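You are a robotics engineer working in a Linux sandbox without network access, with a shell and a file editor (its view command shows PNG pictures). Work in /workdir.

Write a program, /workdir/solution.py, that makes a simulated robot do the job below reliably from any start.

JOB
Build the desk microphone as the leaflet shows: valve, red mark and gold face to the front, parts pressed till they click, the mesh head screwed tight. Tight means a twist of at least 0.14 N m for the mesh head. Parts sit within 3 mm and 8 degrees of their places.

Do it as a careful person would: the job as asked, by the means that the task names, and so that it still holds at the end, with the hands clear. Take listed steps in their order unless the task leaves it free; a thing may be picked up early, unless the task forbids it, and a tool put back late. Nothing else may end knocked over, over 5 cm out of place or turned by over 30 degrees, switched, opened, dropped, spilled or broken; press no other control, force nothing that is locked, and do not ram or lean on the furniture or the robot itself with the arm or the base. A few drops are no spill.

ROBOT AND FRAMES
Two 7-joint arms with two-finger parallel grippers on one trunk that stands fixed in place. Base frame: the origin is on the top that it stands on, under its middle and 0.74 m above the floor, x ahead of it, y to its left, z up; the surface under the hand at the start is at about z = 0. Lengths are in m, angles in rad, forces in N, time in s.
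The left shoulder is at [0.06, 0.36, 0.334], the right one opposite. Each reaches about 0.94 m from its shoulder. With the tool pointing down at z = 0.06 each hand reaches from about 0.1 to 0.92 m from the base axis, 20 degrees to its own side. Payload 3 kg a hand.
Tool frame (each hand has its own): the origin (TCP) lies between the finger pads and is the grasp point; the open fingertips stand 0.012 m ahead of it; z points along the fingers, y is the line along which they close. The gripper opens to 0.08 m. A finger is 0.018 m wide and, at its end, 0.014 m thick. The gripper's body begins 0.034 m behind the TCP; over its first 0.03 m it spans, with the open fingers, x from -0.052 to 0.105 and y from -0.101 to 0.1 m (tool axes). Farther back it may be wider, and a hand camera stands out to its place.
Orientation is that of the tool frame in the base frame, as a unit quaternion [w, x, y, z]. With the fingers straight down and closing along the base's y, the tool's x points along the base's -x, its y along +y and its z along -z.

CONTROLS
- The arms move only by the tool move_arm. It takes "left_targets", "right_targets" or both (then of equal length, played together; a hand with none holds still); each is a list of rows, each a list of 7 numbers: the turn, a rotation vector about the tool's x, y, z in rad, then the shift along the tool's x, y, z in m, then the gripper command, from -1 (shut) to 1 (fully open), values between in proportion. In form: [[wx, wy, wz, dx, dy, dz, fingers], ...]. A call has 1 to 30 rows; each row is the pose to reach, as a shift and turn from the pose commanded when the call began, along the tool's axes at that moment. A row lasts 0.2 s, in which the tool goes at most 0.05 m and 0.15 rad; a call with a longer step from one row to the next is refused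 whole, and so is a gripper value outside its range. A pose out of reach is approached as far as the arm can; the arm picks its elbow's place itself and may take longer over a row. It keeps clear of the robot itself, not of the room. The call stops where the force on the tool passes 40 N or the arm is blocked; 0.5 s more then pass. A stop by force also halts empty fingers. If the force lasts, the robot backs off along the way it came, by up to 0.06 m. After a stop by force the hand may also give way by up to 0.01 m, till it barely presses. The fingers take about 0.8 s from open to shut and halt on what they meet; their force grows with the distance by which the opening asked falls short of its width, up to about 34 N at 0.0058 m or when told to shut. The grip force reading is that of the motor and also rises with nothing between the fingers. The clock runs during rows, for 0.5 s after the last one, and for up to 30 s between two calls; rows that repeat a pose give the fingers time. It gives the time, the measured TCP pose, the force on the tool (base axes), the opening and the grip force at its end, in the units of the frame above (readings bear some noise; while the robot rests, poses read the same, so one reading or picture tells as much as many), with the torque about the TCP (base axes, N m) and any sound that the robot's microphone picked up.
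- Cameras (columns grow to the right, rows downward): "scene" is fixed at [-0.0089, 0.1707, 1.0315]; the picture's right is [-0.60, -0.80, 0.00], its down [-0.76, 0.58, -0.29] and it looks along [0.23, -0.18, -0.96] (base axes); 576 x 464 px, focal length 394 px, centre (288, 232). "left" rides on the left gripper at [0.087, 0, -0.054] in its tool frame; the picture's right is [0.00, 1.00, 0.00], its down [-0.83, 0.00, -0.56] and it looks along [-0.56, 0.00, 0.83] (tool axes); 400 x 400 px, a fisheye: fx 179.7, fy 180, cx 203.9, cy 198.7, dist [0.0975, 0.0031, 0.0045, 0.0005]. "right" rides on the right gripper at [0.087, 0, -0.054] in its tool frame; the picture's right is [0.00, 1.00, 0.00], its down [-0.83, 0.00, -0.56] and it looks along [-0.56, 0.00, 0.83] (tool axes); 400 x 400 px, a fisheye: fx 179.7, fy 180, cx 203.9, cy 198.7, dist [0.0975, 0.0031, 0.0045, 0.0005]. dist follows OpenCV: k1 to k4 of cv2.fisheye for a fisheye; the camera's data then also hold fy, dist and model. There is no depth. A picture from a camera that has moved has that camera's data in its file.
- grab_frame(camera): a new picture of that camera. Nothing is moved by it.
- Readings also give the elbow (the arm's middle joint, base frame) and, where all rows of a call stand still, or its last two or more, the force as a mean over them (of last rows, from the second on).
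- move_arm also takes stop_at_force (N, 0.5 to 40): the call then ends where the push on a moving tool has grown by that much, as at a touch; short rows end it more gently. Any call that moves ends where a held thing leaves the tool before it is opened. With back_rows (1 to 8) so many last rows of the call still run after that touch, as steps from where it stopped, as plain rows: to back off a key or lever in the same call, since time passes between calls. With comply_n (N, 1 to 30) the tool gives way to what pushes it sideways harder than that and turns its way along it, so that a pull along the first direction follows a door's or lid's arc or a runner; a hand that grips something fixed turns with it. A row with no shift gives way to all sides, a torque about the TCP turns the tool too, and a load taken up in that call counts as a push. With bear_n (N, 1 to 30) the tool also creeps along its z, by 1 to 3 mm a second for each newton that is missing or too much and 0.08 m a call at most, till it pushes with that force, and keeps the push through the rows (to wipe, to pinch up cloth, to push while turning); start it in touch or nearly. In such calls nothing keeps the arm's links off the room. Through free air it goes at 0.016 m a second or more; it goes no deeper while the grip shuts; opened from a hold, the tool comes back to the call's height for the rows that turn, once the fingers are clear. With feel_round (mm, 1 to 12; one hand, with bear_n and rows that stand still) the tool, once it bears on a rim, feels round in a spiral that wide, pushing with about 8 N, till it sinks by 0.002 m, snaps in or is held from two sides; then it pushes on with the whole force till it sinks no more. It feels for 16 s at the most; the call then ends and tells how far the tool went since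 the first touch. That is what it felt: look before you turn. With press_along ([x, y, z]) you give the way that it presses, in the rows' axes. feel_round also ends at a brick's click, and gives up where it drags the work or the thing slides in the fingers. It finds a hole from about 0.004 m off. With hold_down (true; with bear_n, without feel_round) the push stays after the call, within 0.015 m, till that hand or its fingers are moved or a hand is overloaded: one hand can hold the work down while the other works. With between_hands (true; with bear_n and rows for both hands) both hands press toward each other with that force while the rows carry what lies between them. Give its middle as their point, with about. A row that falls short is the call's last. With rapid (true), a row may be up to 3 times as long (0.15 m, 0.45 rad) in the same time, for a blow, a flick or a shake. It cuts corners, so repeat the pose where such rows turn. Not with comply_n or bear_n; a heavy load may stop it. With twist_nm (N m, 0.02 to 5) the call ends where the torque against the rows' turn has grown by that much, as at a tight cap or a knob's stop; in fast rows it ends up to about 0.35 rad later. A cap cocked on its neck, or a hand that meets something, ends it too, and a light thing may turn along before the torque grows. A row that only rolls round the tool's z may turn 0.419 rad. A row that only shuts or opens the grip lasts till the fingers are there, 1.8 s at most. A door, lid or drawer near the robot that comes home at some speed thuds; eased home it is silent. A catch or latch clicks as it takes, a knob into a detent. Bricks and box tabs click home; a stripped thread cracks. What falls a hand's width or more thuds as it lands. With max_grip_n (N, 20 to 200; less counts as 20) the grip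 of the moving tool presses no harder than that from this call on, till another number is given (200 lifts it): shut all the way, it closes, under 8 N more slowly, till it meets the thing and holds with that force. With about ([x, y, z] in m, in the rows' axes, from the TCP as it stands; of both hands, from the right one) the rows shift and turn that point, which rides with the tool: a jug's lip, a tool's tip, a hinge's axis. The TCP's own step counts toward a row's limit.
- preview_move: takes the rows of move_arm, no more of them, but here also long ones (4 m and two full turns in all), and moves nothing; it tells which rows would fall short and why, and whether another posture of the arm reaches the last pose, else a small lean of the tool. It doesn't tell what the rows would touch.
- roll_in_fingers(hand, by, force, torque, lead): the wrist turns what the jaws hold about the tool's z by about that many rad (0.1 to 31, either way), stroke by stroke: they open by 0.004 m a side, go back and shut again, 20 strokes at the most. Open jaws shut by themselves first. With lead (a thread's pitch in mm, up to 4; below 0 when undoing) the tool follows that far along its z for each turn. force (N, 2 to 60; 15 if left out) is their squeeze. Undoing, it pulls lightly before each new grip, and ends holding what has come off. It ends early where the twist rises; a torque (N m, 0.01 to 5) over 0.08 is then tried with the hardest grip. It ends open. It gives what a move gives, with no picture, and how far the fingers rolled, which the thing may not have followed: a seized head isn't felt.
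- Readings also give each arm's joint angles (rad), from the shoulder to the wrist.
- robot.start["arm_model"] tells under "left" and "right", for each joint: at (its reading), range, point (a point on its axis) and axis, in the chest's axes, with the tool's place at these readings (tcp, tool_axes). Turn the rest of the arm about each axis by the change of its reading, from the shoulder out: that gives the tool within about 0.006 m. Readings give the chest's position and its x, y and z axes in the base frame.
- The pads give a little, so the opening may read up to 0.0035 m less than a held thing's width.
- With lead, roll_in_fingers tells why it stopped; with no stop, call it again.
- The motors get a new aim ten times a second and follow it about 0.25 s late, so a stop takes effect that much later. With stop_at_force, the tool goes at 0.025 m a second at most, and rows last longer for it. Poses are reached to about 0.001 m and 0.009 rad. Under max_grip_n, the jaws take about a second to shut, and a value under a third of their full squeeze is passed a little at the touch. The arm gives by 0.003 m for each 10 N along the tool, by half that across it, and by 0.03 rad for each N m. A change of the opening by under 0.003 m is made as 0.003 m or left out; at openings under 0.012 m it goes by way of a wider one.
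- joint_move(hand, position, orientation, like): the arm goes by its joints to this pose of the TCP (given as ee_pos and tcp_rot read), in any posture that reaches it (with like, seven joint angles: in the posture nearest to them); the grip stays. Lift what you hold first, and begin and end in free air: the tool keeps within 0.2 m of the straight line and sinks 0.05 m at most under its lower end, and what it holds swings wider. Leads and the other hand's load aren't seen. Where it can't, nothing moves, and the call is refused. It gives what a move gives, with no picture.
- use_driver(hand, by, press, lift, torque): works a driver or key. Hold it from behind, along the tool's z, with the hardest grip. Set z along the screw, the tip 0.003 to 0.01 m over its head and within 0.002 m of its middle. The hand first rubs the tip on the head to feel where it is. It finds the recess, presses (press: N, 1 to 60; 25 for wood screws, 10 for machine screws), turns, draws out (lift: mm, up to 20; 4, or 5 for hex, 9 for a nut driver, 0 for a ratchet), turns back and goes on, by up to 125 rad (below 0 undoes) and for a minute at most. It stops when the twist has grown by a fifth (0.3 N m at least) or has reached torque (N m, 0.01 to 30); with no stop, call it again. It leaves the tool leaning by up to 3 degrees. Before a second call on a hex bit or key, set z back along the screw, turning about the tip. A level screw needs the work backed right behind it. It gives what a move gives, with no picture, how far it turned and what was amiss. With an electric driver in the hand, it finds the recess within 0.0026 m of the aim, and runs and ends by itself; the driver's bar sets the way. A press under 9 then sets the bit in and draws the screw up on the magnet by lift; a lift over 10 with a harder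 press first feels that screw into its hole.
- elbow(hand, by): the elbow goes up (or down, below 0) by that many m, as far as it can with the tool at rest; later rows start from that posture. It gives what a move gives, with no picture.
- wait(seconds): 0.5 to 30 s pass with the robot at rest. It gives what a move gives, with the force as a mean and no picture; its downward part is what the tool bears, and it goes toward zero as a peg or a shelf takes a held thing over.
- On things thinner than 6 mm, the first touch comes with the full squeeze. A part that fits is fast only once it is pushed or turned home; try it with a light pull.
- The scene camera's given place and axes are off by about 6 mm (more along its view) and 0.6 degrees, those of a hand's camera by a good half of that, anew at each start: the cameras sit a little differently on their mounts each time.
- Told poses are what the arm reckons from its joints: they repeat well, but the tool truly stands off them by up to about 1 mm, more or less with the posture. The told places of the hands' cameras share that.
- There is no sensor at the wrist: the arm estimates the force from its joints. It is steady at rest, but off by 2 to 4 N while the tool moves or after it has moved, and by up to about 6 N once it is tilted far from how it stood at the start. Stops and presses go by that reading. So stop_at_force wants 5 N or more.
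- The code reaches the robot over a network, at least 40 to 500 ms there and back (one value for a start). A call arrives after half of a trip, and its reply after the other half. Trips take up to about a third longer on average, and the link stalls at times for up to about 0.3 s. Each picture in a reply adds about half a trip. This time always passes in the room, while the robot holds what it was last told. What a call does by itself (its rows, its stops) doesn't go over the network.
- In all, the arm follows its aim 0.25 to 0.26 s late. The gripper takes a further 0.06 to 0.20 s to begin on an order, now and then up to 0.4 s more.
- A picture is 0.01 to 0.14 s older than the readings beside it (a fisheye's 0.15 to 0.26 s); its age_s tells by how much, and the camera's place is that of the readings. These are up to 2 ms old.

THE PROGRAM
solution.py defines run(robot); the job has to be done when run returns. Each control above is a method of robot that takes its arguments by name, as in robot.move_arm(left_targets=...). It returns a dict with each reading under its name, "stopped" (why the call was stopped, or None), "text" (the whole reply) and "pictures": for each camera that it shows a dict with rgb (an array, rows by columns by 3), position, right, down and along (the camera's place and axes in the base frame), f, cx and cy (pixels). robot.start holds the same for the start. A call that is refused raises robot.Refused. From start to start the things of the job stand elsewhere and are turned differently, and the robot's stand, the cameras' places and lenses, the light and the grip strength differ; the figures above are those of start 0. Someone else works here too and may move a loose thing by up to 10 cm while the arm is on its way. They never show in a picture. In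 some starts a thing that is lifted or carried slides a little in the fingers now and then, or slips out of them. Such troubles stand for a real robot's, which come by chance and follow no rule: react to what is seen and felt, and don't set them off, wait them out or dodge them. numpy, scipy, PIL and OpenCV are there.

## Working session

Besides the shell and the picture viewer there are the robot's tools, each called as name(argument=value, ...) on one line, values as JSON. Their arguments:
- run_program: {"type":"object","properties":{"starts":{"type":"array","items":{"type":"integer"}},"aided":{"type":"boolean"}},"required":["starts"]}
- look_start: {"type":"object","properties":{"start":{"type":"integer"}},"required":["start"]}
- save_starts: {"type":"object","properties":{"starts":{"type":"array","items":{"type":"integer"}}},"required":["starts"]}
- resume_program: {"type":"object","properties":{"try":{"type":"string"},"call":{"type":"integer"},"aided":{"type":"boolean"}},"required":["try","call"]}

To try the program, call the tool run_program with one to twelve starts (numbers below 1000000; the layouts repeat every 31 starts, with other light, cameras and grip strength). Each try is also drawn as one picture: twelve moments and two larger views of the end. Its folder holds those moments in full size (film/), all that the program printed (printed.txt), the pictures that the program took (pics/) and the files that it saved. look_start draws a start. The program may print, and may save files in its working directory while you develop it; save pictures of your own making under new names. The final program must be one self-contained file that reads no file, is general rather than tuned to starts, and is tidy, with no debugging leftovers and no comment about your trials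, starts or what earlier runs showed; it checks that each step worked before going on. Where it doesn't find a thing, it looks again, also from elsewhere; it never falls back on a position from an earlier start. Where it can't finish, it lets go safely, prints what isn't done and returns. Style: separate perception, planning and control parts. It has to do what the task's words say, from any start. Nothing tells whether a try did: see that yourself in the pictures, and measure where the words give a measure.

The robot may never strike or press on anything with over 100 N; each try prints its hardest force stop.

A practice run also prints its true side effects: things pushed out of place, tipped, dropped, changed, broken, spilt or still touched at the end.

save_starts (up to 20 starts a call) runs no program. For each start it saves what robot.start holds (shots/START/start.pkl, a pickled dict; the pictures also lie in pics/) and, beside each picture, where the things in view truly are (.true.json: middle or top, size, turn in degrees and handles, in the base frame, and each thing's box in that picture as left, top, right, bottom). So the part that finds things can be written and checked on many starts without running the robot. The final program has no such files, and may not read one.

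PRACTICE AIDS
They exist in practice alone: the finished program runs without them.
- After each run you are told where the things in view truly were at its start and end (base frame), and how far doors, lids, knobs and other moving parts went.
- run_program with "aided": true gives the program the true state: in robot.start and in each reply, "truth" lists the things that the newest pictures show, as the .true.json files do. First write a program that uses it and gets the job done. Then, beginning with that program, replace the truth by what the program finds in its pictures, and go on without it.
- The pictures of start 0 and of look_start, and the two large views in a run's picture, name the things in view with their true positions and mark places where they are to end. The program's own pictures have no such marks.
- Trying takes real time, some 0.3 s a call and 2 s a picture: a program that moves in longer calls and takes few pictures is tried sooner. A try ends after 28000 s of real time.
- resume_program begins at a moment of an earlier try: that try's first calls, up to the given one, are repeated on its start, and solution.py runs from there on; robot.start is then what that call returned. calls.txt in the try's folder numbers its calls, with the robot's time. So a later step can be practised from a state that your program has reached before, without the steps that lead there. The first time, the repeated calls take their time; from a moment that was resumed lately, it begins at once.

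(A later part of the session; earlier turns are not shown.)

```bash
cd /workdir && cat dev/rec.py dev/exp.py dev/r.py dev/look.py | head -220; cat runs/016*/log.txt | cut -c1-200 | head -220
```

```text
"loads a recorded run"
from look import *
class Rec:
    def __init__(s,run):
        s.R=pickle.load(open(f'/workdir/runs/{run}/rec.pkl','rb')); s.calls=s.R['calls']; s.notes=s.R['notes']
    def reply(s,i): return s.calls[i-1]['reply']
    def tool(s,i,h):
        r=s.reply(i) if h+'_ee_pos' in s.reply(i) else s.reply(i-1); w,x,y,z=r[h+'_tcp_rot']; return pose(r[h+'_ee_pos'],Rotation.from_quat([x,y,z,w]).as_rotvec())
    def gap(s,i,h): return (s.reply(i) if h+'_ee_pos' in s.reply(i) else s.reply(i-1))[h+'_finger_gap']
    def view(s,i,mount=None):
        h=s.calls[i-1]['args']['camera']; p=dict(s.reply(i)['pictures'][h]); p['rgb']=cv2.imdecode(p['rgb'],1)
        if mount is None: mount=next((n['mount'] for n in s.notes if n.get('hand')==h and 'mount' in n),np.eye(4))
        return View(p,mount,[Body(gripper_solids(s.gap(i,h)),s.tool(i,h)),MAST,MAST_BRACKET,ARM_BASES])
    def find(s,kind,part=None): return [n for n in s.notes if n['kind']==kind and (part is None or n.get('part')==part)]
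"helpers for experiments"
import sys, pickle, time, os
sys.path.insert(0,'/workdir/dev')
from lib import *
np.set_printoptions(precision=4,suppress=True,linewidth=170)
SHORT={'microphone foot':'foot','damper ring':'ring','green amplifier board':'board','body sleeve':'sleeve','transformer can':'can','microphone frame':'frame','glass valve':'valve','head plate':'plate','gold capsule':'capsule','mesh head':'head','cream knob':'knob','pop screen':'screen','microphone leaflet':'leaflet'}
def truths(lst):
    out={}
    for t in lst:
        n=SHORT.get(t['name'])
        if not n: continue
        if n=='knob': n='knob2' if 'knob1' in out else 'knob1'
        out[n]=standing(t['centre'][0],t['centre'][1],math.radians(t['yaw']+90),t['foot_top_z'][0])
    if 'board' in out and abs(out['board'][0,3]-0.32)<0.004: out['board'][0,3]-=0.004
    return out
HULL=dict(foot=[Block(0,0,0,28,125,152),Round(12,0,28,50,10),Block(-47,0,28,44,16,16),Round(-40,54,28,44,6),Round(-40,-54,28,44,6),Round(38,54,28,37,6)],
 ring=[Round(0,0,0,10,25)],can=[Round(0,0,0,32,15)],frame=[Round(0,0,0,22,27),Block(8,0,22,82,8,46)],board=[Block(0,0,0,56,8,40)],valve=[Round(0,0,0,46,9.5)],
 sleeve=[Round(0,0,0,70,27)],plate=[Round(0,0,0,21,27)],capsule=[Block(0,0,0,49,12,32)],head=[Round(0,0,0,63,27)],knob1=[Round(0,0,0,17,11)],knob2=[Round(0,0,0,17,11)],
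 screen=[Block(0,0,0,102,10,10),Block(0,0,102,172,10,70)],
 leaflet=[Block(0,0,0,300,6,420,frame=pose((-0.0965,0,0),(0,math.radians(28),0))),Block(70,0,0,265,50,420)])
PART=dict(foot=FOOT,ring=RING,can=CAN,frame=FRAME,board=BOARD,valve=VALVE,sleeve=SLEEVE,plate=PLATE,capsule=CAPSULE,head=HEAD,knob1=KNOBS[0],knob2=KNOBS[1],screen=SCREEN)
HULL['leaflet']=LEAFLET.solids
HULL.update({k:v.solids for k,v in PART.items()})
def room(P):
    s=P['valve'][1,3]+0.275 if 'valve' in P else 0
    return [Body([b],standing(0,s)) for b in[Block(315,-305,0,20,48,260),Block(400,-760,0,1500,1500,200),Block(830,0,0,1500,200,2000),Round(255,443,0,70,68),Block(300,650,0,200,400,200),Block(600,620,0,270,300,300)]]
CAM=pose((0.087,0,-0.054)); CAM[:3,:3]=np.array([[0,1,0],[-0.829,0,-0.559],[-0.559,0,0.829]]).T
def look_pose(target,dist,heading,tilt,ahead=math.radians(15)):
    "camera looks along heading, tilt from straight down; target 'ahead' off the tool z"
    d=np.array([math.cos(heading)*math.sin(tilt),math.sin(heading)*math.sin(tilt),-math.cos(tilt)])
    T=tool_pose((0,0,0),heading,tilt-ahead); T[:3,3]=np.array(target)-d*dist-T[:3,:3]@CAM[:3,3]; return T
class Dev(Rig):
    def __init__(s,robot,P):
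        super().__init__(robot); s.P=P; s.room=room(P); s.shots=[]; s.calls=0; s.done=[]; s.load={h:None for h in HANDS}
    def call(s,control,**a):
        r=super().call(control,**a); s.calls+=1
        if r.get('stopped'): print('  stop:',r['stopped'][:75] if 'commanded' in r['stopped'] else r['stopped'])
        return r
    def space(s,h,skip=(),gap=None):
        obs=s.room+[Body(HULL[n],T) for n,T in s.P.items() if n not in skip]
        o=other_hand(h)
        if s.load[o] is not None: obs.append(Body(s.load[o].solids,s.arms[o].aim@s.load[o].pose))
        return Space(h,obs,s.arms[o].joints,s.arms[h].opening if gap is None else gap,s.load[h])
    def goq(s,h,q):
        t=time.time(); path=s.space(h).route(s.arms[h].joints,q)
        if path is None: print('no route'); return False
        if time.time()-t>1: print('route',len(path),round(time.time()-t,1))
        try: st=s.arms[h].follow(path)
        except s.robot.Refused as e: print('refused',e); return False
        if np.abs(s.arms[h].joints-q).max()>0.2: print('posture off',s.arms[h].joints-q)
        return not st
    def go(s,h,tools,skip=(),least=-0.002):
        tools=[tools] if np.ndim(tools)==2 else tools
        sp=s.space(h,skip); c,sl,q=sp.stroke(tools,s.arms[h].joints); ts=s.space(h).tool_slack(np.array(tools[:1]))[0]
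        if q is None or min(sl,ts)<least: print('unreachable',h,tools[0][:3,3],sl,ts); return False
        return s.goq(h,q)
    def rest(s,h): return s.goq(h,REST_POSTURE)
    def snap(s,h,name):
        s.call('wait',seconds=0.5); pic=s.picture(h); s.calls+=1; s.shots.append(dict(name=name,hand=h,pic=dict(pic),tools={k:s.arms[k].tool for k in HANDS},gaps={k:s.arms[k].gap for k in HANDS})); s.dump(); return pic
    def dump(s): pickle.dump(s.shots,open('shots.pkl','wb'))
    def rep(s,h,tag=''):
        a=s.arms[h]; r=s.readings
        print('%-14s'%tag,'t %.1f'%r['time'],'pos',(a.tool[:3,3]*1000).round(1),'F',a.force,'M',r[h+'_moment'],'gap %.1f'%(a.gap*1000),'grip',r[h+'_finger_force'],[l[:330] for l in r['text'].split('\n') if not l.startswith(('left','right','time','chest','stop'))])
def views_of(S,idx,mount=np.eye(4)):
    return [View(S[i]['pic'],mount,[Body(gripper_solids(S[i]['gaps'][S[i]['hand']]),S[i]['tools'][S[i]['hand']])]) for i in idx]
MOUNT=freedom(.004,.004,.004,.007,.007,.007)
def calibrate(S,idx,T):
    f=fit(views_of(S,idx),Body(FOOT.solids[:1],T),freedom(.003,.003,yaw=.03),MOUNT,(12,8,6,4,3))
    g=fit(views_of(S,idx,f.mount),FOOT.at(f.pose),freedom(.003,.003,yaw=.03),MOUNT,(3,2,1.5,1.5)); g.mount=f.mount@g.mount
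    return g
def ps(T): return '%s %s'%((T[:3,3]*1000).round(2),np.degrees(turn_of(T)).round(2))

def state_save(d,name): pickle.dump(dict(P=d.P,M=d.M,foot=d.foot,calls=d.calls),open(name+'.pkl','wb'))
def assemble(d,n,grip=200,press=(8,11,14,17,20,23,26)):
    part=PART[n]; P=d.P; print('-----',n,'call',d.calls); res=[]
    seat=P['foot']@pose(np.array(part.seat)*MM); hs=(0.05,part.entry*MM+0.03)
    for h in HANDS:
        a=Space(h,d.room+[Body(HULL[m],T) for m,T in P.items()],REST_POSTURE,pick_opening(part))
        b=Space(h,d.room+[Body(HULL[m],T) for m,T in P.items() if m!=n],REST_POSTURE,release_opening(part))
        res.append((*plan_transfer(part,P[n],seat,a,b,hs),h))
    c,tk,st,h=min(res,key=lambda r:r[0]); a=d.arms[h]; o=other_hand(h)
    print(h,'pitch %.0f'%-math.degrees(math.asin(tk.low[2,0])),'heading %.0f %.0f'%(math.degrees(yaw_of(tk.low))+180,math.degrees(yaw_of(st.low))+180))
    if np.abs(d.arms[o].joints-REST_POSTURE).max()>0.2: d.rest(o)
    a.fingers(pick_opening(part)); d.goq(h,tk.posture); d.snap(h,n+' hover')
    v=views_of(d.shots,[-1],d.M[h])
    f=fit(v,part.at(P[n]),freedom(.002,.002,yaw=0.02*part.keyed)); print('lying',ps(P[n]),'fit',ps(f.pose),round(f.support,2),f.count)
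    src=f.pose if f.support>0.6 and length(f.pose[:3,3]-P[n][:3,3])<0.002 and n!='board' else P[n]
    G=src@inverse(P[n])@tk.low
    a.move(raised(G,0.02),0.1); a.move(G,0.04,stop_at_force=10); d.rep(h,'down'); held=inverse(a.tool)@src
    a.fingers(0,max_grip_n=grip); d.rep(h,'grip')
    if part.keyed is False: held[1,3]=0
    a.move(raised(G,tk.height),0.06); d.rep(h,'lift')
    nominal=inverse(G)@src; held=nominal.copy()
    d.load[h]=part.at(held); del P[n]; d.snap(h,n+' held')
    d.goq(h,st.posture); d.snap(h,n+' over')
    def aim():
        v=views_of(d.shots,[-1],d.M[h]); v[0].blockers+=[Body(HULL[m],T) for m,T in P.items() if m in d.done]+[part.at(a.tool@held)]
        f=fit(v,FOOT.at(P['foot']),freedom(.002,.002,.001,yaw=0.02)); print('foot',ps(f.pose),round(f.support,2),f.count)
        return f.pose
    F=aim(); low=F@inverse(P['foot'])@st.low
    a.move(raised(low,part.entry*MM+0.005),0.06); d.snap(h,n+' near'); aim()
    print('expect z',low[2,3]*1000)
    a.move(raised(low,-0.006),0.008,stop_at_force=6); d.rep(h,'touch')
    down=(a.aim[:3,:3].T@-UP).tolist()
    if a.tool[2,3]-low[2,3]>0.004 and n!='head' and 'snap' not in d.readings['text']:
        a.play([a.aim],bear_n=9,feel_round=3,press_along=down); a.aim=a.tool; d.rep(h,'feel')
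        if a.tool[2,3]-low[2,3]>0.004: a.move(raised(a.aim,low[2,3]-a.aim[2,3]-0.006),0.025,stop_at_force=7); d.rep(h,'touch2')
    for F in press:
        if 'snap' in d.readings['text']: break
        a.play([a.aim]*5,bear_n=F,press_along=down,comply_n=3); a.aim=a.tool; d.rep(h,'bear %d'%F)
    print('above seat %.1f'%((a.tool[2,3]-low[2,3])*1000))
    d.snap(h,n+' in')
    a.fingers(release_opening(part)); d.load[h]=None; P[n]=seat; d.done.append(n); d.rep(h,'open')
    a.move(raised(a.aim,st.height+0.02),0.1); d.snap(h,n+' after'); pickle.dump(P,open(n+'.pkl','wb'))
"r.py RUN a b : prints recorded calls a..b"
import sys,pickle,numpy as np
np.set_printoptions(precision=4,suppress=True,linewidth=170)
R=pickle.load(open(f'/workdir/runs/{sys.argv[1]}/rec.pkl','rb'))
for i in range(int(sys.argv[2]),int(sys.argv[3])+1):
    c=R['calls'][i-1]; a=dict(c['args']); 
    for k in list(a):
        if k.endswith('targets'): a[k]=(len(a[k]),np.array(a[k][-1]).round(4))
    r=c.get('reply',{}); h='left' if 'left' in str(c['args']) else 'right'
    print(i,c['name'],a,c.get('refused',''))
    if c['name']!='grab_frame': print('     ',r.get('time'),r.get(h+'_ee_pos'),r.get(h+'_wrist_force'),r.get(h+'_finger_gap'),r.get(h+'_joint angles'),[l for l in r.get('text','').split('\n') if not l.startswith(('left_','right_','time','chest'))])
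from exp import *
import cam as C
def virt(v,target,half,n=420,up=UP,bodies=(),g=0.7,ticks=True):
    "perspective view from the camera toward target; plane through target, scale in mm"
    target=np.array(target,float); d=unit(target-v.eye); L=length(target-v.eye); r=unit(np.cross(d,up)); dn=np.cross(d,r); s=2*half/n
    j,i=np.meshgrid(np.arange(n)-(n-1)/2,np.arange(n)-(n-1)/2)
    im=sample(v.rgb,v.project(target+j[...,None]*r*s+i[...,None]*dn*s),cv2.INTER_CUBIC); im=np.clip(np.maximum(im,0)**g*265,0,255).astype(np.uint8)
    for b in bodies:
        P=carried(b.pose,v.outline(b,2.5)[0]) if isinstance(b,Body) else np.atleast_2d(b)
        q=P-v.eye; q=q*(L/(q@d))[:,None]; uv=np.stack([q@r,q@dn],1)/s+(n-1)/2
        for p in uv: cv2.circle(im,tuple((p*16).astype(int)),16,(255,0,0),-1,cv2.LINE_AA,4)
    return im
def ortho(v,o,ex,ey,w,h,k=8,g=0.7):
    "picture warped on a plane; o origin (m), ex, ey unit axes, w=(lo,hi), h=(lo,hi) in mm; ey up"
    X,Y=np.meshgrid(np.arange(w[0]*k,w[1]*k)/k,np.arange(h[1]*k,h[0]*k,-1)/k)
    im=sample(v.rgb,v.project(np.array(o)+X[...,None]*np.array(ex)*MM+Y[...,None]*np.array(ey)*MM),cv2.INTER_CUBIC); im=np.clip(np.maximum(im,0)**g*265,0,255).astype(np.uint8)
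    for x in range(-(-w[0]//5)*5,w[1],5):
        u=int((x-w[0])*k); cv2.line(im,(u,0),(u,8),(255,0,0),1); cv2.putText(im,str(x),(u-8,20),0,0.36,(255,0,0),1)
        for y in range(-(-h[0]//5)*5,h[1],5): cv2.circle(im,(u,int((h[1]-y)*k)),1,(255,0,0),-1)
    for y in range(-(-h[0]//5)*5,h[1],5):
        u=int((h[1]-y)*k); cv2.line(im,(0,u),(8,u),(255,0,0),1); cv2.putText(im,str(y),(10,u+4),0,0.36,(255,0,0),1)
    return im
def side(v,T,w,h,k=8,g=0.7):
    "vertical plane through the axis of pose T, facing the camera"
    ex=unit(np.cross(T[:3,3]-v.eye,T[:3,2])); return ortho(v,T[:3,3],ex,T[:3,2],w,h,k,g)
def row(ims):
    H=max(i.shape[0] for i in ims); return np.hstack([np.pad(i,((0,H-i.shape[0]),(0,4),(0,0))) for i in ims])
def col(ims):
    W=max(i.shape[1] for i in ims); return np.vstack([np.pad(i,((0,4),(0,W-i.shape[1]),(0,0))) for i in ims])
def show(im): C.save('/workdir/dev/m.png',im)
def run_views(run,cal,T):
    S=pickle.load(open(f'/workdir/runs/{run}/shots.pkl','rb')); M={}
    for h,idx in cal.items(): M[h]=calibrate(S,idx,T).mount
    return S,[views_of(S,[i],M.get(s['hand'],np.eye(4)))[0] for i,s in enumerate(S)],M
  6    0 landmarks [228.  -59.7   0. ] [  0.   0. -22.] 0.78 [ 310.  -302.8    0. ] [ 0.  0. -0.] 0.76 0.43 [495. -20.   0.] [  0.   0. -12.]
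 23    0 calibrated left [0.4 2.5 3.4] [-0.2  0.3 -0.1] foot [232.2 -61.8   0. ] [  0.    0.  -21.8] 0.98 5
 41    0 calibrated right [0.2 1.2 1.5] [-0.5 -0.4 -0.1] foot [232.  -62.7   0. ] [  0.    0.  -22.2] 0.95 5
 41    0 rack [ 316.1 -305.     0. ] [ 0.   0.  -0.3] 0.69
 41    0 locate body sleeve [342.5 294.5   0. ] [0. 0. 0.] 0.63 0.45
 41    0 locate mesh head [143.4 102.2   0. ] [0. 0. 0.] 0.81 0.54
 41    0 locate head plate [ 252.5 -339.1    0. ] [  0.    0.  -16.9] 0.73 0.63
 41    0 locate damper ring [225.3 118.8   0. ] [0. 0. 0.] 0.93 0.72
 41    0 locate frame [ 177.5 -221.5    0. ] [  0.    0.  -13.1] 0.66 0.74
 41    0 locate transformer can [292.3 108.6   0. ] [0. 0. 0.] 0.86 0.75
 41    0 locate gain knob [339.3  91.5   0. ] [0. 0. 0.] 0.71 0.59
 41    0 locate phones knob [177.4 266.8   0. ] [0. 0. 0.] 0.71 0.46
 41    0 ----- damper ring
 41    0 plan damper ring right cost 3.63 pitch -20 [1.2 0.4 0.  2.1 0.2 0.9 0.3] [0.9 0.1 0.  2.7 0.2 0.7 0.2] slack 5 1
 45    0    check damper ring [225.3 118.1   0. ] [0. 0. 0.] 0.92 73
 49    0    check damper ring [225.2 118.3   0. ] [0. 0. 0.] 0.95 126
 49    0 at grip [ 0.3 -0.2 -0. ] [-0.1 -0.1  0.1]
 50   81 gripped gap 46.9 34.20 [0.3 0.7 2.2] [-5.9 -0.  15.4] [-61.5 149.  -10.8]
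 55    0    load [-0.1  0.2 -0.7] [ 0.1 -0.1 -0. ] 0.87 102
 55    0    check foot [232.2 -62.5   0. ] [  0.    0.  -22.1] 0.92 113
 58    0    load [ 0.1  0.4 -0.6] [ 0.2 -0.2 -0. ] 0.88 102
 58    0    check foot [232.2 -62.4   0. ] [  0.    0.  -22.2] 0.84 154
 59   91 before [-0.1 -0.2 -0. ] [ 0.1 -0.2 -0.2]
 61   95    ~ move_arm stop: stopped in row 8 (right hand): the force on the tool changed by as much as was asked; the 
 61   95 touch -0.0 [-1.   1.7  0. ] [ 0.061 -0.297]
 62   97 bear 11 -0.1 [0.2 1.5 8.4] [ 0.061 -0.197]
 63   98 bear 15 -0.1 [-0.9 -0.3 14.9] [ 0.061 -0.197]
 67    0 after [ 0.1 -0.4  0.8] [ 0.  -0.  15.1] 0.90 77
 67    0 ----- transformer can
 67    0 plan transformer can right cost 2.07 pitch -10 [1.  0.4 0.1 2.2 0.  0.7 0.3] [ 0.8  0.2  0.1  2.6 -0.   0.6  0.1] slack 4 11
 71    0    check transformer can [291.7 107.9   0. ] [0. 0. 0.] 0.73 55
 75    0    check transformer can [292.  108.2   0. ] [0. 0. 0.] 0.83 90
 75    0 at grip [ 0.1 -0.1  0.1] [-0.1  0.1  0. ]
 76  116 gripped gap 29.0 35.20 [ 0.3 -0.7  2.3] [-4.6 -0.  24.9] [-65.2 157.5  -5.6]
 81    0    load [-0.3 -0.   0.5] [-0.1  0.1  0. ] 0.85 56
 81    0    check foot [231.9 -62.2   0. ] [  0.    0.  -22.1] 0.92 199
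 84    0    load [-0.5 -0.3  0.5] [-0.  0.  0.] 0.87 58
 84    0    check foot [231.9 -62.4   0. ] [  0.    0.  -22.1] 0.91 186
 85  126 before [-0.3 -0.4  0.6] [-0.2 -0.   0. ]
 86  128    ~ move_arm stop: stopped in row 8 (right hand): the force on the tool changed by as much as was asked; the 
 86  128 touch 1.6 [0.4 1.9 1.6] [0.93  0.457]
 87  130 bear 11 1.5 [-0.3  1.7  9.4] [0.73  0.857]
 88  131 bear 15 1.4 [-1.4  0.4 14.6] [0.93  0.857]
 89  133    ~ move_arm heard: snap
 89  133 bear 18 0.4 [-0.3 -1.5 15.8] [0.63  0.157]
 93    0 after [0.2 0.  1.1] [ 0.  0. 30.] 0.90 70
 93    0 ----- frame
 93    0 plan frame left cost 1.64 pitch 0 [ 1.3  0.4  0.   2.  -0.   0.6  1.1] [ 1.1  0.1  0.1  2.5 -0.   0.5  0.8] slack 4 25
100    0    check frame [ 178.3 -218.7    0. ] [ 0.   0.  -8.1] 0.85 166
104    0    check frame [ 178.1 -219.1    0. ] [ 0.   0.  -6.2] 0.91 164
104    0 at grip [  0.1  -3.3 -48.1] [-0.  -0.2  6.3]
106  154 gripped gap 0.0 26.30 [-0.5 -0.7  0.4] [  6.8  -0.7 115.4] [ -10.  -179.5   -0. ]
108  157 TROUBLE the fingers missed the frame
108  157 plan frame left cost 1.65 pitch 0 [ 1.3  0.4  0.   2.1 -0.   0.6  1.3] [ 1.1  0.1  0.1  2.5 -0.   0.5  0.8] slack 4 25
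112    0    check frame [ 177.9 -219.3    0. ] [ 0.   0.  -5.8] 0.89 167
116    0    check frame [ 178. -219.    0.] [ 0.   0.  -5.4] 0.80 204
116    0 at grip [-0.3 -0.3 -0.2] [-0.1 -0.2  0.4]
117  166 gripped gap 44.6 35.20 [ 0.5 -0.9  0.8] [ 6.6 -0.2 68.2] [  -0.6 -179.8   -0.2]
122    0    load [ 0.6  1.3 -0.4] [-0.2 -0.2  0. ] 0.79 190
122    0    check foot [232.  -61.7   0. ] [  0.    0.  -21.8] 0.94 76
125    0    load [ 0.5  1.3 -0.5] [-0.1 -0.3  0. ] 0.82 189
125    0    check foot [232.1 -61.6   0. ] [  0.    0.  -21.7] 0.93 85
126  176 before [ 0.1  0.1 -0.1] [-0.   0.   0.1]
127  179    ~ move_arm stop: stopped in row 12 (left hand): the force on the tool changed by as much as was asked; the 
127  179 touch 1.2 [ 0.4 -1.9 -0.6] [-0.438 -0.698]
128  180 bear 11 1.0 [-1.2 -0.9  9.1] [-0.038 -1.098]
129  182 bear 15 0.9 [-1.8  1.1 13.7] [ 0.262 -1.598]
130  184 bear 18 0.9 [-1.  -0.1 15.5] [ 0.162 -1.498]
131  185    ~ move_arm heard: snap
131  185 bear 21 -0.1 [-3.9  2.6 20.9] [-0.138 -1.498]
135    0 after [ 0.2  0.1 -0.4] [-0.  0. -0.] 0.78 169
135    0 ----- green board
135    0 plan green board left cost 18.09 pitch -40 [ 1.2  1.   0.   1.1 -0.2  1.7 -0.3] [ 1.2  0.3  0.2  2.1 -0.4  1.4 -0.4] slack -1 4
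139    0    racked [ 316.7 -210.1    8. ] [ 0.   0.2 -0.3] 0.50 45
143    0    racked [ 316.7 -209.8    8. ] [ 0.   0.1 -0.3] 0.46 61
143    0 at grip [ 0.3 -0.2 -0.4] [-0.  -0.2 -0.3]
144  202 gripped gap 1.0 34.80 [-0.7  0.   0.9] [-34.2  -0.2  41.2] [104.  104.6  37.9]
149    0    load [ 0.1  0.4 -0. ] [-0.1  0.   0. ] 0.78 53
149    0    check foot [232.4 -60.9   0. ] [  0.    0.  -21.8] 0.87 64
152    0    load [ 0.3  0.1 -0.1] [-0.  0.  0.] 0.86 51
152    0    check foot [232.4 -61.    0. ] [  0.    0.  -21.7] 0.90 67
153  211 before [-0.1  0.  -0.1] [ 0.1 -0.1  0. ]
154  213    ~ move_arm stop: stopped in row 3 (left hand): the force on the tool changed by as much as was asked; the c
154  213 touch 58.8 [-0.9 -0.9  1.1] [ 0.189 -0.115]
155  222    ~ move_arm the left tool went since the first touch: [-0.0006, -0.0013, -0.0588] stop: stopped in row 1 (left hand): it sank and bears again, or is held from two sides; the comm
155  222 felt -0.2 [0.4 1.6 1.6] [-0.311 -1.815]
156  223    ~ move_arm stop: stopped in row 3 (left hand): the force on the tool changed by as much as was asked; the c
156  223 touch -0.2 [0.5 1.2 1.9] [-0.411 -1.915]
157  225 bear 11 -0.4 [-0.4  1.9  9.7] [-0.311 -2.115]
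158  226 bear 15 -0.4 [-1.   3.8 15.6] [-0.311 -2.215]
162    0 after [ 0.3 -0.  -0. ] [-0.  -0.  -0.2] 0.45 12
162    0 ----- glass valve
162    0 plan glass valve left cost 3.51 pitch 0 [ 1.2  0.7  0.   1.7 -0.   0.8  0.7] [ 1.3  0.1 -0.1  2.6  0.   0.5  0.8] slack 4 1
166    0    racked [ 315.4 -273.7   15. ] [-0.  -0.  -0.3] 0.72 50
170    0    racked [ 314.8 -273.5   15. ] [-0.  -0.  -0.3] 0.70 67
170    0 at grip [-0.9 -0.1  0.1] [0.1 0.2 0.1]
171  243 gripped gap 18.2 34.80 [0.1 0.6 0.9] [ 0.8  0.  35.9] [ 46.7 173.6  -0. ]
177    0    load [ 0.6  0.4 -0. ] [-0. -0.  0.] 0.78 40
177    0    check foot [232.  -61.6   0. ] [  0.    0.  -21.8] 0.95 88
180    0    load [ 0.3  0.6 -0.2] [-0.  0. -0.] 0.72 41
180    0    check foot [231.6 -61.5   0. ] [  0.    0.  -21.8] 0.95 93
181  254 before [-0.2 -0.4  0.5] [-0.3 -0.2  0.2]
182  256    ~ move_arm stop: stopped in row 6 (left hand): the force on the tool changed by as much as was asked; the c
182  256 touch 5.3 [0.4 0.1 1. ] [-0.484 -0.33 ]
183  263    ~ move_arm the left tool went since the first touch: [-0.0001, -0.0014, -0.0003] stop: stopped in row 1 (left hand): it sank and bears again, or is held from two sides; the comm
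183  263 felt 1.6 [-0.1  0.9  2.7] [-0.384 -2.33 ]
184  265    ~ move_arm stop: stopped in row 3 (left hand): the force on the tool changed by as much as was asked; the c
184  265 touch 1.7 [0.1 0.5 0.7] [-0.384 -2.33 ]
185  266 bear 11 1.4 [ 0.1  1.8 10.2] [-0.384 -2.33 ]
186  268 bear 15 1.2 [-0.3  3.  14.4] [-0.284 -2.33 ]
187  270    ~ move_arm heard: snap
187  270 bear 18 0.3 [-0.6  1.4 16. ] [-0.484 -1.43 ]
191    0 after [-0.5  0.2 -1.6] [-0.   0.  30.2] 0.81 43
191    0 ----- body sleeve
191    0 plan body sleeve right cost 2.78 pitch -10 [ 1.2  0.9 -0.1  1.3  0.1  1.2  0.1] [ 1.  -0.3  0.   2.7  0.   0.9  0.1] slack 4 9
198    0    check body sleeve [341.6 292.8   0. ] [0. 0. 0.] 0.88 152
202    0    check body sleeve [341.4 293.    0. ] [0. 0. 0.] 0.74 203
202    0 at grip [ 0.3  0.1 -0.6] [-0.  -0.1 -0.2]
203  296 gripped gap 52.8 35.10 [0.6 1.2 1. ] [-10.5  -0.1  59.1] [-85.9 148.1  -7.4]
208    0    load [-0.2 -0.3  1.3] [-0.   0.1  0. ] 0.72 193
208    0    check foot [232.5 -62.9   0. ] [  0.    0.  -22.1] 0.94 77
211    0    load [-0.1 -0.2  1.6] [-0.1  0.   0. ] 0.78 193
211    0    check foot [232.6 -62.9   0. ] [  0.    0.  -22.1] 0.92 81
212  307 before [-0.2  0.1  0.2] [0.2 0.  0. ]
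214  314    ~ move_arm stop: stopped in row 8 (right hand): the force on the tool changed by as much as was asked; the 
214  314 touch -1.1 [-0.6  0.3  2.8] [0.018 0.16 ]
215  316 bear 11 -1.2 [-2.5 -1.9 11.4] [0.218 0.16 ]
216  318 bear 15 -1.2 [-3.2 -1.  16.9] [0.318 0.16 ]
220    0 after [ 0.3 -0.3 -0.1] [ 0.  -0.  15.1] 0.74 105
220    0 ----- head plate
220    0 plan head plate left cost 3.74 pitch 10 [ 1.1  0.8  0.2  1.6 -0.4  0.7  1. ] [-0.3 -0.2  1.6  2.6  0.4  0.4  0.3] slack 5 5
227    0    check head plate [ 252.7 -339.5    0. ] [  0.    0.  -17.7] 0.81 103
231    0    check head plate [ 252.7 -339.5    0. ] [  0.    0.  -20.5] 0.65 147
231    0 at grip [-0.3 -0.4 -0.5] [-0.4  0.1 -2.8]
232  340 gripped gap 52.5 35.60 [-0.2  0.4  0.3] [ 3.8  0.  20.6] [ -18.  -169.2    1.7]
238    0    load [0.2 1.4 0.3] [ 0.2  0.9 -0. ] 0.58 129
238    0    check foot [232.2 -61.9   0. ] [  0.    0.  -21.8] 0.94 73
241    0    load [0.5 1.1 0.2] [ 0.1  0.4 -0. ] 0.55 129
241    0    check foot [232.  -61.8   0. ] [  0.    0.  -21.8] 0.90 74
242  352 before [ 0.3 -0.   0.2] [-0.1 -0.  -0.1]
243  355    ~ move_arm stop: stopped in row 8 (left hand): the force on the tool changed by as much as was asked; the c
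243  355 touch 1.1 [-0.6 -1.5  1.5] [-0.426 -0.868]
244  356 bear 11 1.0 [-2.  -1.4  7.9] [-0.226 -0.868]
245  358 bear 15 0.9 [-0.4 -0.9 11.3] [-0.326 -1.168]
246  360 bear 18 0.8 [-1.4 -1.3 17.6] [-0.326 -1.068]
247  361    ~ move_arm heard: snap
247  361 bear 21 -0.1 [-3.3 -0.1 21.8] [-0.626 -0.768]
251    0 after [-0.   0.1 -0.1] [-0.   0.  -0.4] 0.80 101
251    0 ----- gold capsule
251    0 plan gold capsule left cost 2.90 pitch 20 [ 1.   0.8  0.2  1.7 -0.   0.4 -0.4] [ 0.1 -0.2  1.   2.6  0.9  0.6 -1.5] slack 4 17
256    0    racked [ 315.6 -329.6   12. ] [-0.  -0.  -0.3] 0.62 50
260    0    racked [ 315.8 -329.    12. ] [-0.  -0.1 -0.3] 0.77 60
260    0 at grip [-0.9  0.1  0.2] [-0.  -0.1 -0.3]
261  378 gripped gap 11.6 34.50 [-0.4 -0.3  1. ] [14.8  0.1 37.7] [-116.  -116.6   20.7]
266    0    load [ 0.3  0.2 -0.4] [-0.  0. -0.] 0.65 46
266    0    check foot [231.9 -62.1   0. ] [  0.    0.  -21.9] 0.92 66
269    0    load [0.2 0.7 0.4] [-0.2  0.  -0. ] 0.60 52
269    0    check foot [232. -62.   0.] [  0.    0.  -21.8] 0.91 69
270  388 before [-0.5  0.4 -0.2] [ 0.1  0.2 -0. ]
271  390    ~ move_arm stop: stopped in row 9 (left hand): the force on the tool changed by as much as was asked; the c
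271  390 touch 1.5 [ 0.  -0.6  0.5] [ 0.751 -0.332]
272  392 bear 11 1.3 [-2.2  1.7 10. ] [ 0.751 -0.432]
273  394 bear 15 1.2 [-1.8 -0.1 15.3] [ 0.751 -0.332]
274  395 bear 18 1.2 [-1.6  0.1 16. ] [ 0.751 -0.332]
275  397    ~ move_arm heard: snap
275  397 bear 21 0.1 [-0.8  2.3 21.6] [0.151 0.168]
279    0 after [ 0.3 -0.2 -0.1] [ 0.   0.  -1.1] 0.80 66
279    0 ----- mesh head
279    0 plan mesh head right cost 1.73 pitch -10 [1.4 0.3 0.  2.4 0.  0.7 0.1] [ 1.  -0.4  0.   2.7  0.   1.1  0.1] slack 5 21
286    0    check mesh head [143.5 102.    0. ] [0. 0. 0.] 0.69 95
290    0    check mesh head [143.8 101.9   0. ] [0. 0. 0.] 0.73 138
290    0 at grip [-0.1  0.1  0.3] [-0.  -0.   0.1]
291  420 gripped gap 52.5 35.00 [-0.6  0.6  1.9] [-7.9  0.  45.4] [-104.5  136.4   -9.1]
296    0    load [-0.  -0.2  0. ] [-0.2  0.  -0. ] 0.77 132
299    0    load [0.  0.1 0.2] [-0.2  0.   0. ] 0.75 132
300  429 before [0.1 0.2 0.4] [-0.1  0.1  0.1]
302  435    ~ move_arm heard: pop stop: stopped in row 7 (right hand): the force on the tool changed by as much as was asked; the 
302  435 touch 0.2 [-0.4 -0.1  3. ] [0.096 0.399]
303  437 bear 11 0.2 [-0.8  0.6  7.8] [0.096 0.299]
304  438 bear 15 0.2 [-2.2 -1.7 13.4] [0.196 0.399]
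305  440 bear 18 0.2 [-0.3 -3.3 17.8] [-0.004  0.599]
306  442 bear 21 0.2 [ 0.1 -1.8 19.6] [-0.004  0.499]
307  443 bear 24 0.1 [-0.1 -3.7 25. ] [-0.004  0.599]
308  445 bear 27 0.1 [-0.3 -1.6 26.7] [0.096 0.499]
308  445 GAVE UP the mesh head does not click
308  445 real 453 s, cpu 23 s
  6    0 landmarks [245.5 -84.7   0. ] [ 0.   0.  -1.4] 0.73 [ 313.2 -305.7    0. ] [ 0.  0. -0.] 0.71 0.46 [561. 109.   0.] [0. 0. 3.]
 23    0 calibrated left [-0.9  0.5  0.8] [-0.3 -0.2  0.2] foot [246.5 -82.5   0. ] [ 0.   0.  -1.8] 0.98 5
 41    0 calibrated right [-0.4  1.8 -2.5] [-0.   0.5 -0.1] foot [247.2 -81.4   0. ] [ 0.   0.  -1.2] 0.96 5
 41    0 rack [ 314.3 -303.9    0. ] [ 0.   0.  -0.3] 0.60
 41    0 locate body sleeve [332.2 309.6   0. ] [0. 0. 0.] 0.56 0.42
 44    0 locate body sleeve [332.4 309.3   0. ] [0. 0. 0.] 0.70 0.46
 44    0 locate mesh head [142.2 108.8   0. ] [0. 0. 0.] 0.80 0.54
 44    0 locate head plate [ 250.5 -234.4    0. ] [ 0.   0.  29.5] 0.69 0.80
 44    0 locate damper ring [220.5  70.    0. ] [ 0.  0. -0.] 0.89 0.68
 44    0 locate frame [ 128.2 -164.7    0. ] [  0.    0.  -13.2] 0.64 0.64
 44    0 locate transformer can [283.5  79.9   0. ] [0. 0. 0.] 0.82 0.71
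 44    0 locate gain knob [296.  131.9   0. ] [0. 0. 0.] 0.65 0.60
 44    0 locate phones knob [243.4 220.8   0. ] [0. 0. 0.] 0.68 0.43
 44    0 ----- damper ring
 44    0 plan damper ring right cost 3.78 pitch -10 [1.1 0.2 0.1 2.4 0.1 0.6 0.5] [ 1.1  0.  -0.2  2.8 -0.   0.5 -0.1] slack 5 0
 48    0    check damper ring [221.2  70.2   0. ] [ 0.  0. -0.] 0.92 74
 52    0    check damper ring [222.  70.   0.] [ 0.  0. -0.] 0.94 127
 52    0 at grip [0.7 0.7 0.2] [ 0.1 -0.1  0.2]
 53   78 gripped gap 46.9 37.60 [-1.9  0.8  1.3] [-3.3  0.  15. ] [-43.8 164.7  -3.9]
 58    0    load [ 0.4  0.5 -0.7] [ 0.2 -0.4  0. ] 0.75 96
 58    0    check foot [247.1 -81.5   0. ] [ 0.   0.  -1.2] 0.89 137
 61    0    load [ 0.1  0.3 -0.5] [ 0.2 -0.3  0. ] 0.75 96
 61    0    check foot [247.  -81.3   0. ] [ 0.   0.  -1.2] 0.96 143
 62   87 before [-0.2 -0.1  0.5] [ 0.1 -0.2 -0. ]
 64   91    ~ move_arm stop: stopped in row 8 (right hand): the force on the tool changed by as much as was asked; the 
 64   91 touch -0.3 [-0.7 -0.2  1.7] [0.663 0.283]
 65   92 bear 11 -0.3 [ 0.6 -2.5 10.1] [0.463 0.383]
 66   94 bear 15 -0.3 [ 0.3 -0.9 12.6] [0.463 0.383]
 70    0 after [-0.5  0.   0.8] [-0.   0.  30.1] 0.88 77
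 70    0 ----- transformer can
 70    0 plan transformer can right cost 2.03 pitch -10 [ 1.   0.3  0.1  2.3 -0.   0.7  0.1] [ 1.1  0.2 -0.1  2.6  0.   0.6 -0.1] slack 4 11
 74    0    check transformer can [284.2  79.5   0. ] [0. 0. 0.] 0.88 53
 78    0    check transformer can [284.6  79.5   0. ] [0. 0. 0.] 0.77 88
 78    0 at grip [0.1 0.2 0.4] [ 0.1 -0.   0. ]
```

```bash
cd /workdir && ls runs/043_start33 runs/042_start33 | head -30; for r in 041 042 043; do echo == $r; cat runs/${r}_start33/solution.py 2>/dev/null | head -70; done; cat dev/e_head2.py | head -60
```

```text
runs/042_start33:
calls.txt
film
film.png
pics
printed.txt
solution.py

runs/043_start33:
calls.txt
film
film.png
pics
printed.txt
solution.py
== 041
import sys; sys.path.insert(0,'/workdir/dev')
from hx import *
def run(robot):
    h=H(robot); a=h.a; h.listen(); rig=h.rig; h.tag='go'; a.opening=0.062; rig.clicks=-1
    a.aim=tool_pose((0.2434,-0.0672,0.1735),yaw_of(a.tool)+math.pi)
    def yaw(): return [x['yaw'] for x in robot.grab_frame(camera='right')['truth'] if x['name']=='head plate'][0]
    def grip(g): a.opening=g; a.play([a.aim]*3)
    for k in range(4):
        e=wrapped(math.radians(yaw()+112))
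        if abs(e)<0.03: break
        grip(0.052); h.spin(float(np.clip(e,-0.8,0.8))); grip(0.062); h.rep('back',1)
    h.hz=0.139; h.where('look')
    if rig.clicks<0:
        T=a.aim; grip(0.049)
        for d in (2,4,5,6,7,8,9):
            a.move(raised(T,-d*MM),0.01,comply_n=1); h.rep('push%d'%d,1)
            if rig.clicks>=0 or a.tool[2,3]<T[2,3]-0.0012: break
        a.move(raised(T,-0.001),0.01); h.rep('unload',1); grip(0.062); h.rep('open',1); h.where('look')
        h.pull(0.0015)
== 042
import sys; sys.path.insert(0,'/workdir/dev')
from hx import *
def run(robot):
    h=H(robot); a=h.a; h.listen(); rig=h.rig; h.tag='go'; a.opening=0.062; rig.clicks=-1
    a.aim=tool_pose((0.2434,-0.0672,0.1735),yaw_of(a.tool)+math.pi)
    def yaw(): return [x['yaw'] for x in robot.grab_frame(camera='right')['truth'] if x['name']=='head plate'][0]
    def grip(g): a.opening=g; a.play([a.aim]*3)
    for k in range(4):
        e=wrapped(math.radians(yaw()+112))
        if abs(e)<0.03: break
        grip(0.052); h.spin(float(np.clip(e,-0.8,0.8))); grip(0.062)
    T=a.aim; grip(0.049); off=np.zeros(3); trail=[]
    for d in (2,4,5,6,7,8,9,10,11,12):
        off[:2]-=0.8*(a.tool-T)[:2,3]; off[2]=-d*MM; trail.append(off.copy())
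        a.move(pose(off)@T,0.01); h.rep('push%d'%d,1)
        if rig.clicks>=0 or a.force[2]>30: break
    print(off)
    a.move(raised(T,-0.001),0.01); h.rep('unload',1); grip(0.062); h.rep('open',1)
    h.pull(0.0015)
== 043
import sys; sys.path.insert(0,'/workdir/dev')
from hx import *
def run(robot):
    h=H(robot); a=h.a; h.listen(); rig=h.rig; h.tag='go'; a.opening=0.062; rig.clicks=-1
    a.aim=tool_pose((0.2434,-0.0672,0.1735),yaw_of(a.tool)+math.pi)
    def yaw(): return [x['yaw'] for x in robot.grab_frame(camera='right')['truth'] if x['name']=='head plate'][0]
    def grip(g): a.opening=g; a.play([a.aim]*3)
    for k in range(4):
        e=wrapped(math.radians(yaw()+112))
        if abs(e)<0.03: break
        grip(0.052); h.spin(float(np.clip(e,-0.8,0.8))); grip(0.062)
    T=a.aim; a.fingers(0,max_grip_n=200); off=np.zeros(3); trail=[]
    for d in (3,5,7,8,9,10,11,12):
        off[:2]-=0.8*(a.tool-T)[:2,3]; off[2]=-d*MM; trail.append(off.copy())
        a.move(pose(off)@T,0.01); h.rep('push%d'%d,1)
        if rig.clicks>=0 or a.force[2]>30: break
    print(off)
    a.move(pose((0,0,a.tool[2,3]-T[2,3]-0.0005))@T,0.01); h.rep("unload",1); grip(0.062); h.rep('open',1)
    h.pull(0.0015)
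import sys; sys.path.insert(0,'/workdir/dev')
from exp import *
def run(robot):
    rig=Rig(robot); a=rig.arms['right']; a.opening=0
    def rep(tag):
        r=rig.readings; print('%-8s'%tag,'%.0f'%r['time'],(a.tool[:3,3]*1000).round(1),a.force,r['right_moment'],'%.1f'%(a.gap*1000),[l[:160] for l in r['text'].split('\n') if l.startswith(('heard','stop','fingers','the'))])
    def tr():
        r=robot.grab_frame(camera='right'); print('   ',[(t['name'][-5:],t['yaw'],t['foot_top_z']) for t in r['truth'] if t['name'] in('mesh head','head plate','microphone frame','body sleeve')])
    z0=0.1856
    a.move(raised(a.aim,z0+0.008-a.aim[2,3]),0.015,stop_at_force=6)
    a.move(raised(a.aim,z0-0.005-a.aim[2,3]),0.008,stop_at_force=6); rep('touch'); tr()
    a.fingers(0.066); rep('open'); tr()
    T=tool_pose(a.tool[:3,3],yaw_of(a.tool)+math.pi); a.move(T,0.02); rep('upright')
    for k in range(6):
        r=rig.call('roll_in_fingers',hand='right',by=8,force=15,torque=0.3,lead=1.5); rep('roll'); tr()
        if k==0: print([x for x in r.keys() if not x.startswith(('left_','right_'))])
```

```bash
cd /workdir && cat runs/043_start33/printed.txt | cut -c1-170 | head -80; cat dev/c1.py | head -50; cat dev/c2.py | head -60
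```

```text
push3    [243.9 -66.9 173.5] [-1.8 -2.   9.7] [-0.21, 0.04, -0.12] 53.1    plate -112/121/0  head 93/139/0
push5    [243.5 -66.8 173.3] [-0.3 -1.9 14.4] [-0.24, -0.01, -0.15] 53.1    plate -112/121/0  head 93/139/0
push7    [243.4 -66.3 173.1] [-0.9 -3.4 20.4] [-0.31, 0.03, -0.16] 53.1    plate -112/121/0  head 93/138/0
push8    [243.3 -66.6 172. ] [-1.1 -1.9 20.3] [-0.15, 0.01, -0.12] 53.1    plate -112/120/0  head 93/137/0
push9    [243.6 -66.7 172. ] [-4.5 -0.1 24. ] [-0.25, 0.12, -0.11] 53.1    plate -112/120/0  head 93/137/0
push10   [243.6 -66.8 172. ] [-4.4  1.8 25.8] [-0.24, 0.13, -0.12] 53.1    plate -112/120/0  head 93/137/0
push11   [243.6 -66.8 171.9] [-4.4  1.8 25.6] [-0.23, 0.11, -0.11] 53.1    plate -112/120/0  head 93/137/0
push12   [243.4 -66.8 171.9] [-2.3  3.2 29.9] [-0.3, 0.11, -0.08] 53.1    plate -112/120/0  head 93/137/0
[-0.001  -0.0027 -0.012 ]
unload   [243.5 -66.9 171.9] [-0.1  2.5  4.3] [-0.13, 0.01, -0.07] 53.1    plate -112/120/0  head 93/137/0
open     [243.2 -66.8 170.9] [0.4 1.7 0.8] [-0.3, 0.17, -0.12] 62.0    plate -112/120/1  head 93/137/1
pull 1.2 [243.3 -66.9 172.1] [0.7 2.1 1.2] [-0.1, 0.04, -0.09] 53.1    plate -112/121/0  head 93/139/0
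from exp import *
def report(hand,q,other,gap=0.06,top=4):
    F=arm_frames(hand,np.array(q)); C=arm_centres(F); R=ARM_BALLS[:,3]; B=tool_balls(gap); G=carried(F[TOOL],B[:,:3])
    P=np.vstack([C,G]); RR=np.concatenate([R,B[:,3]]); names=['L%d.%d'%(l,i) for i,l in enumerate(BALL_LINKS)]+['g%s'%(b[:3]*1000).round().astype(int) for b in B]
    link=np.concatenate([BALL_LINKS,[8]*len(B)])
    O=arm_centres(arm_frames(other_hand(hand),np.array(other))); out=[]
    for n,b in (('mast',MAST),('bracket',MAST_BRACKET),('bases',ARM_BASES)):
        d=b.distance(P)-RR; d[link<3]=9; i=d.argmin(); out.append((d[i],n,names[i]))
    D=length(P[:,None]-O[None])-RR[:,None]-R; i,j=np.unravel_index(D.argmin(),D.shape); out.append((D[i,j],'other',names[i],names[j]))
    D=length(P[:,None]-P[None])-RR[:,None]-RR; D[link[:,None]-link[None]<3]=9; i,j=np.unravel_index(D.argmin(),D.shape); out.append((D[i,j],'self',names[i],names[j]))
    return ' | '.join('%.0f %s'%(o[0]*1000,' '.join(o[1:])) for o in sorted(out)[:top])
if __name__=='__main__':
    R=pickle.load(open('/workdir/runs/016_start33/rec.pkl','rb'))
    for i in (98,101,105,110,113,114):
        r=R['calls'][i-1]['reply']; print(i,r['left_joint angles'],r['left_ee_pos'],report('left',r['left_joint angles'],r['right_joint angles']),[l for l in r['text'].split('\n') if 'allow' in l and l.startswith('left')])
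    print(R['calls'][100]['reply'].keys())
from c1 import *
import re
O=pickle.load(open('/workdir/runs/017_start33/prev.pkl','rb'))
for o in O:
    m=re.search(r'row ([\d, ]+) \(row (\d+): ([^;]*);',o['text'])
    if not m: print('none',o['text'][:80]); continue
    k=int(m.group(2)); why=m.group(3)
    if k==1: print('--',why); continue
    T=nudged(o['A'],np.r_[-o['d']*0.01*(k-1.5),0,0,0]); Q=postures(o['hand'],T,0.02); Q=Q[~np.isnan(Q).any(1)]
    if not len(Q): print('noik',why); continue
    q=Q[(np.abs(Q-o['q'])@np.array([1,.3,2,.3,1,.3,.5])).argmin()]
    print(o['hand'][0],why[:28],(T[:3,3]*1000).round(),report(o['hand'],q,o['other'],top=2))
```

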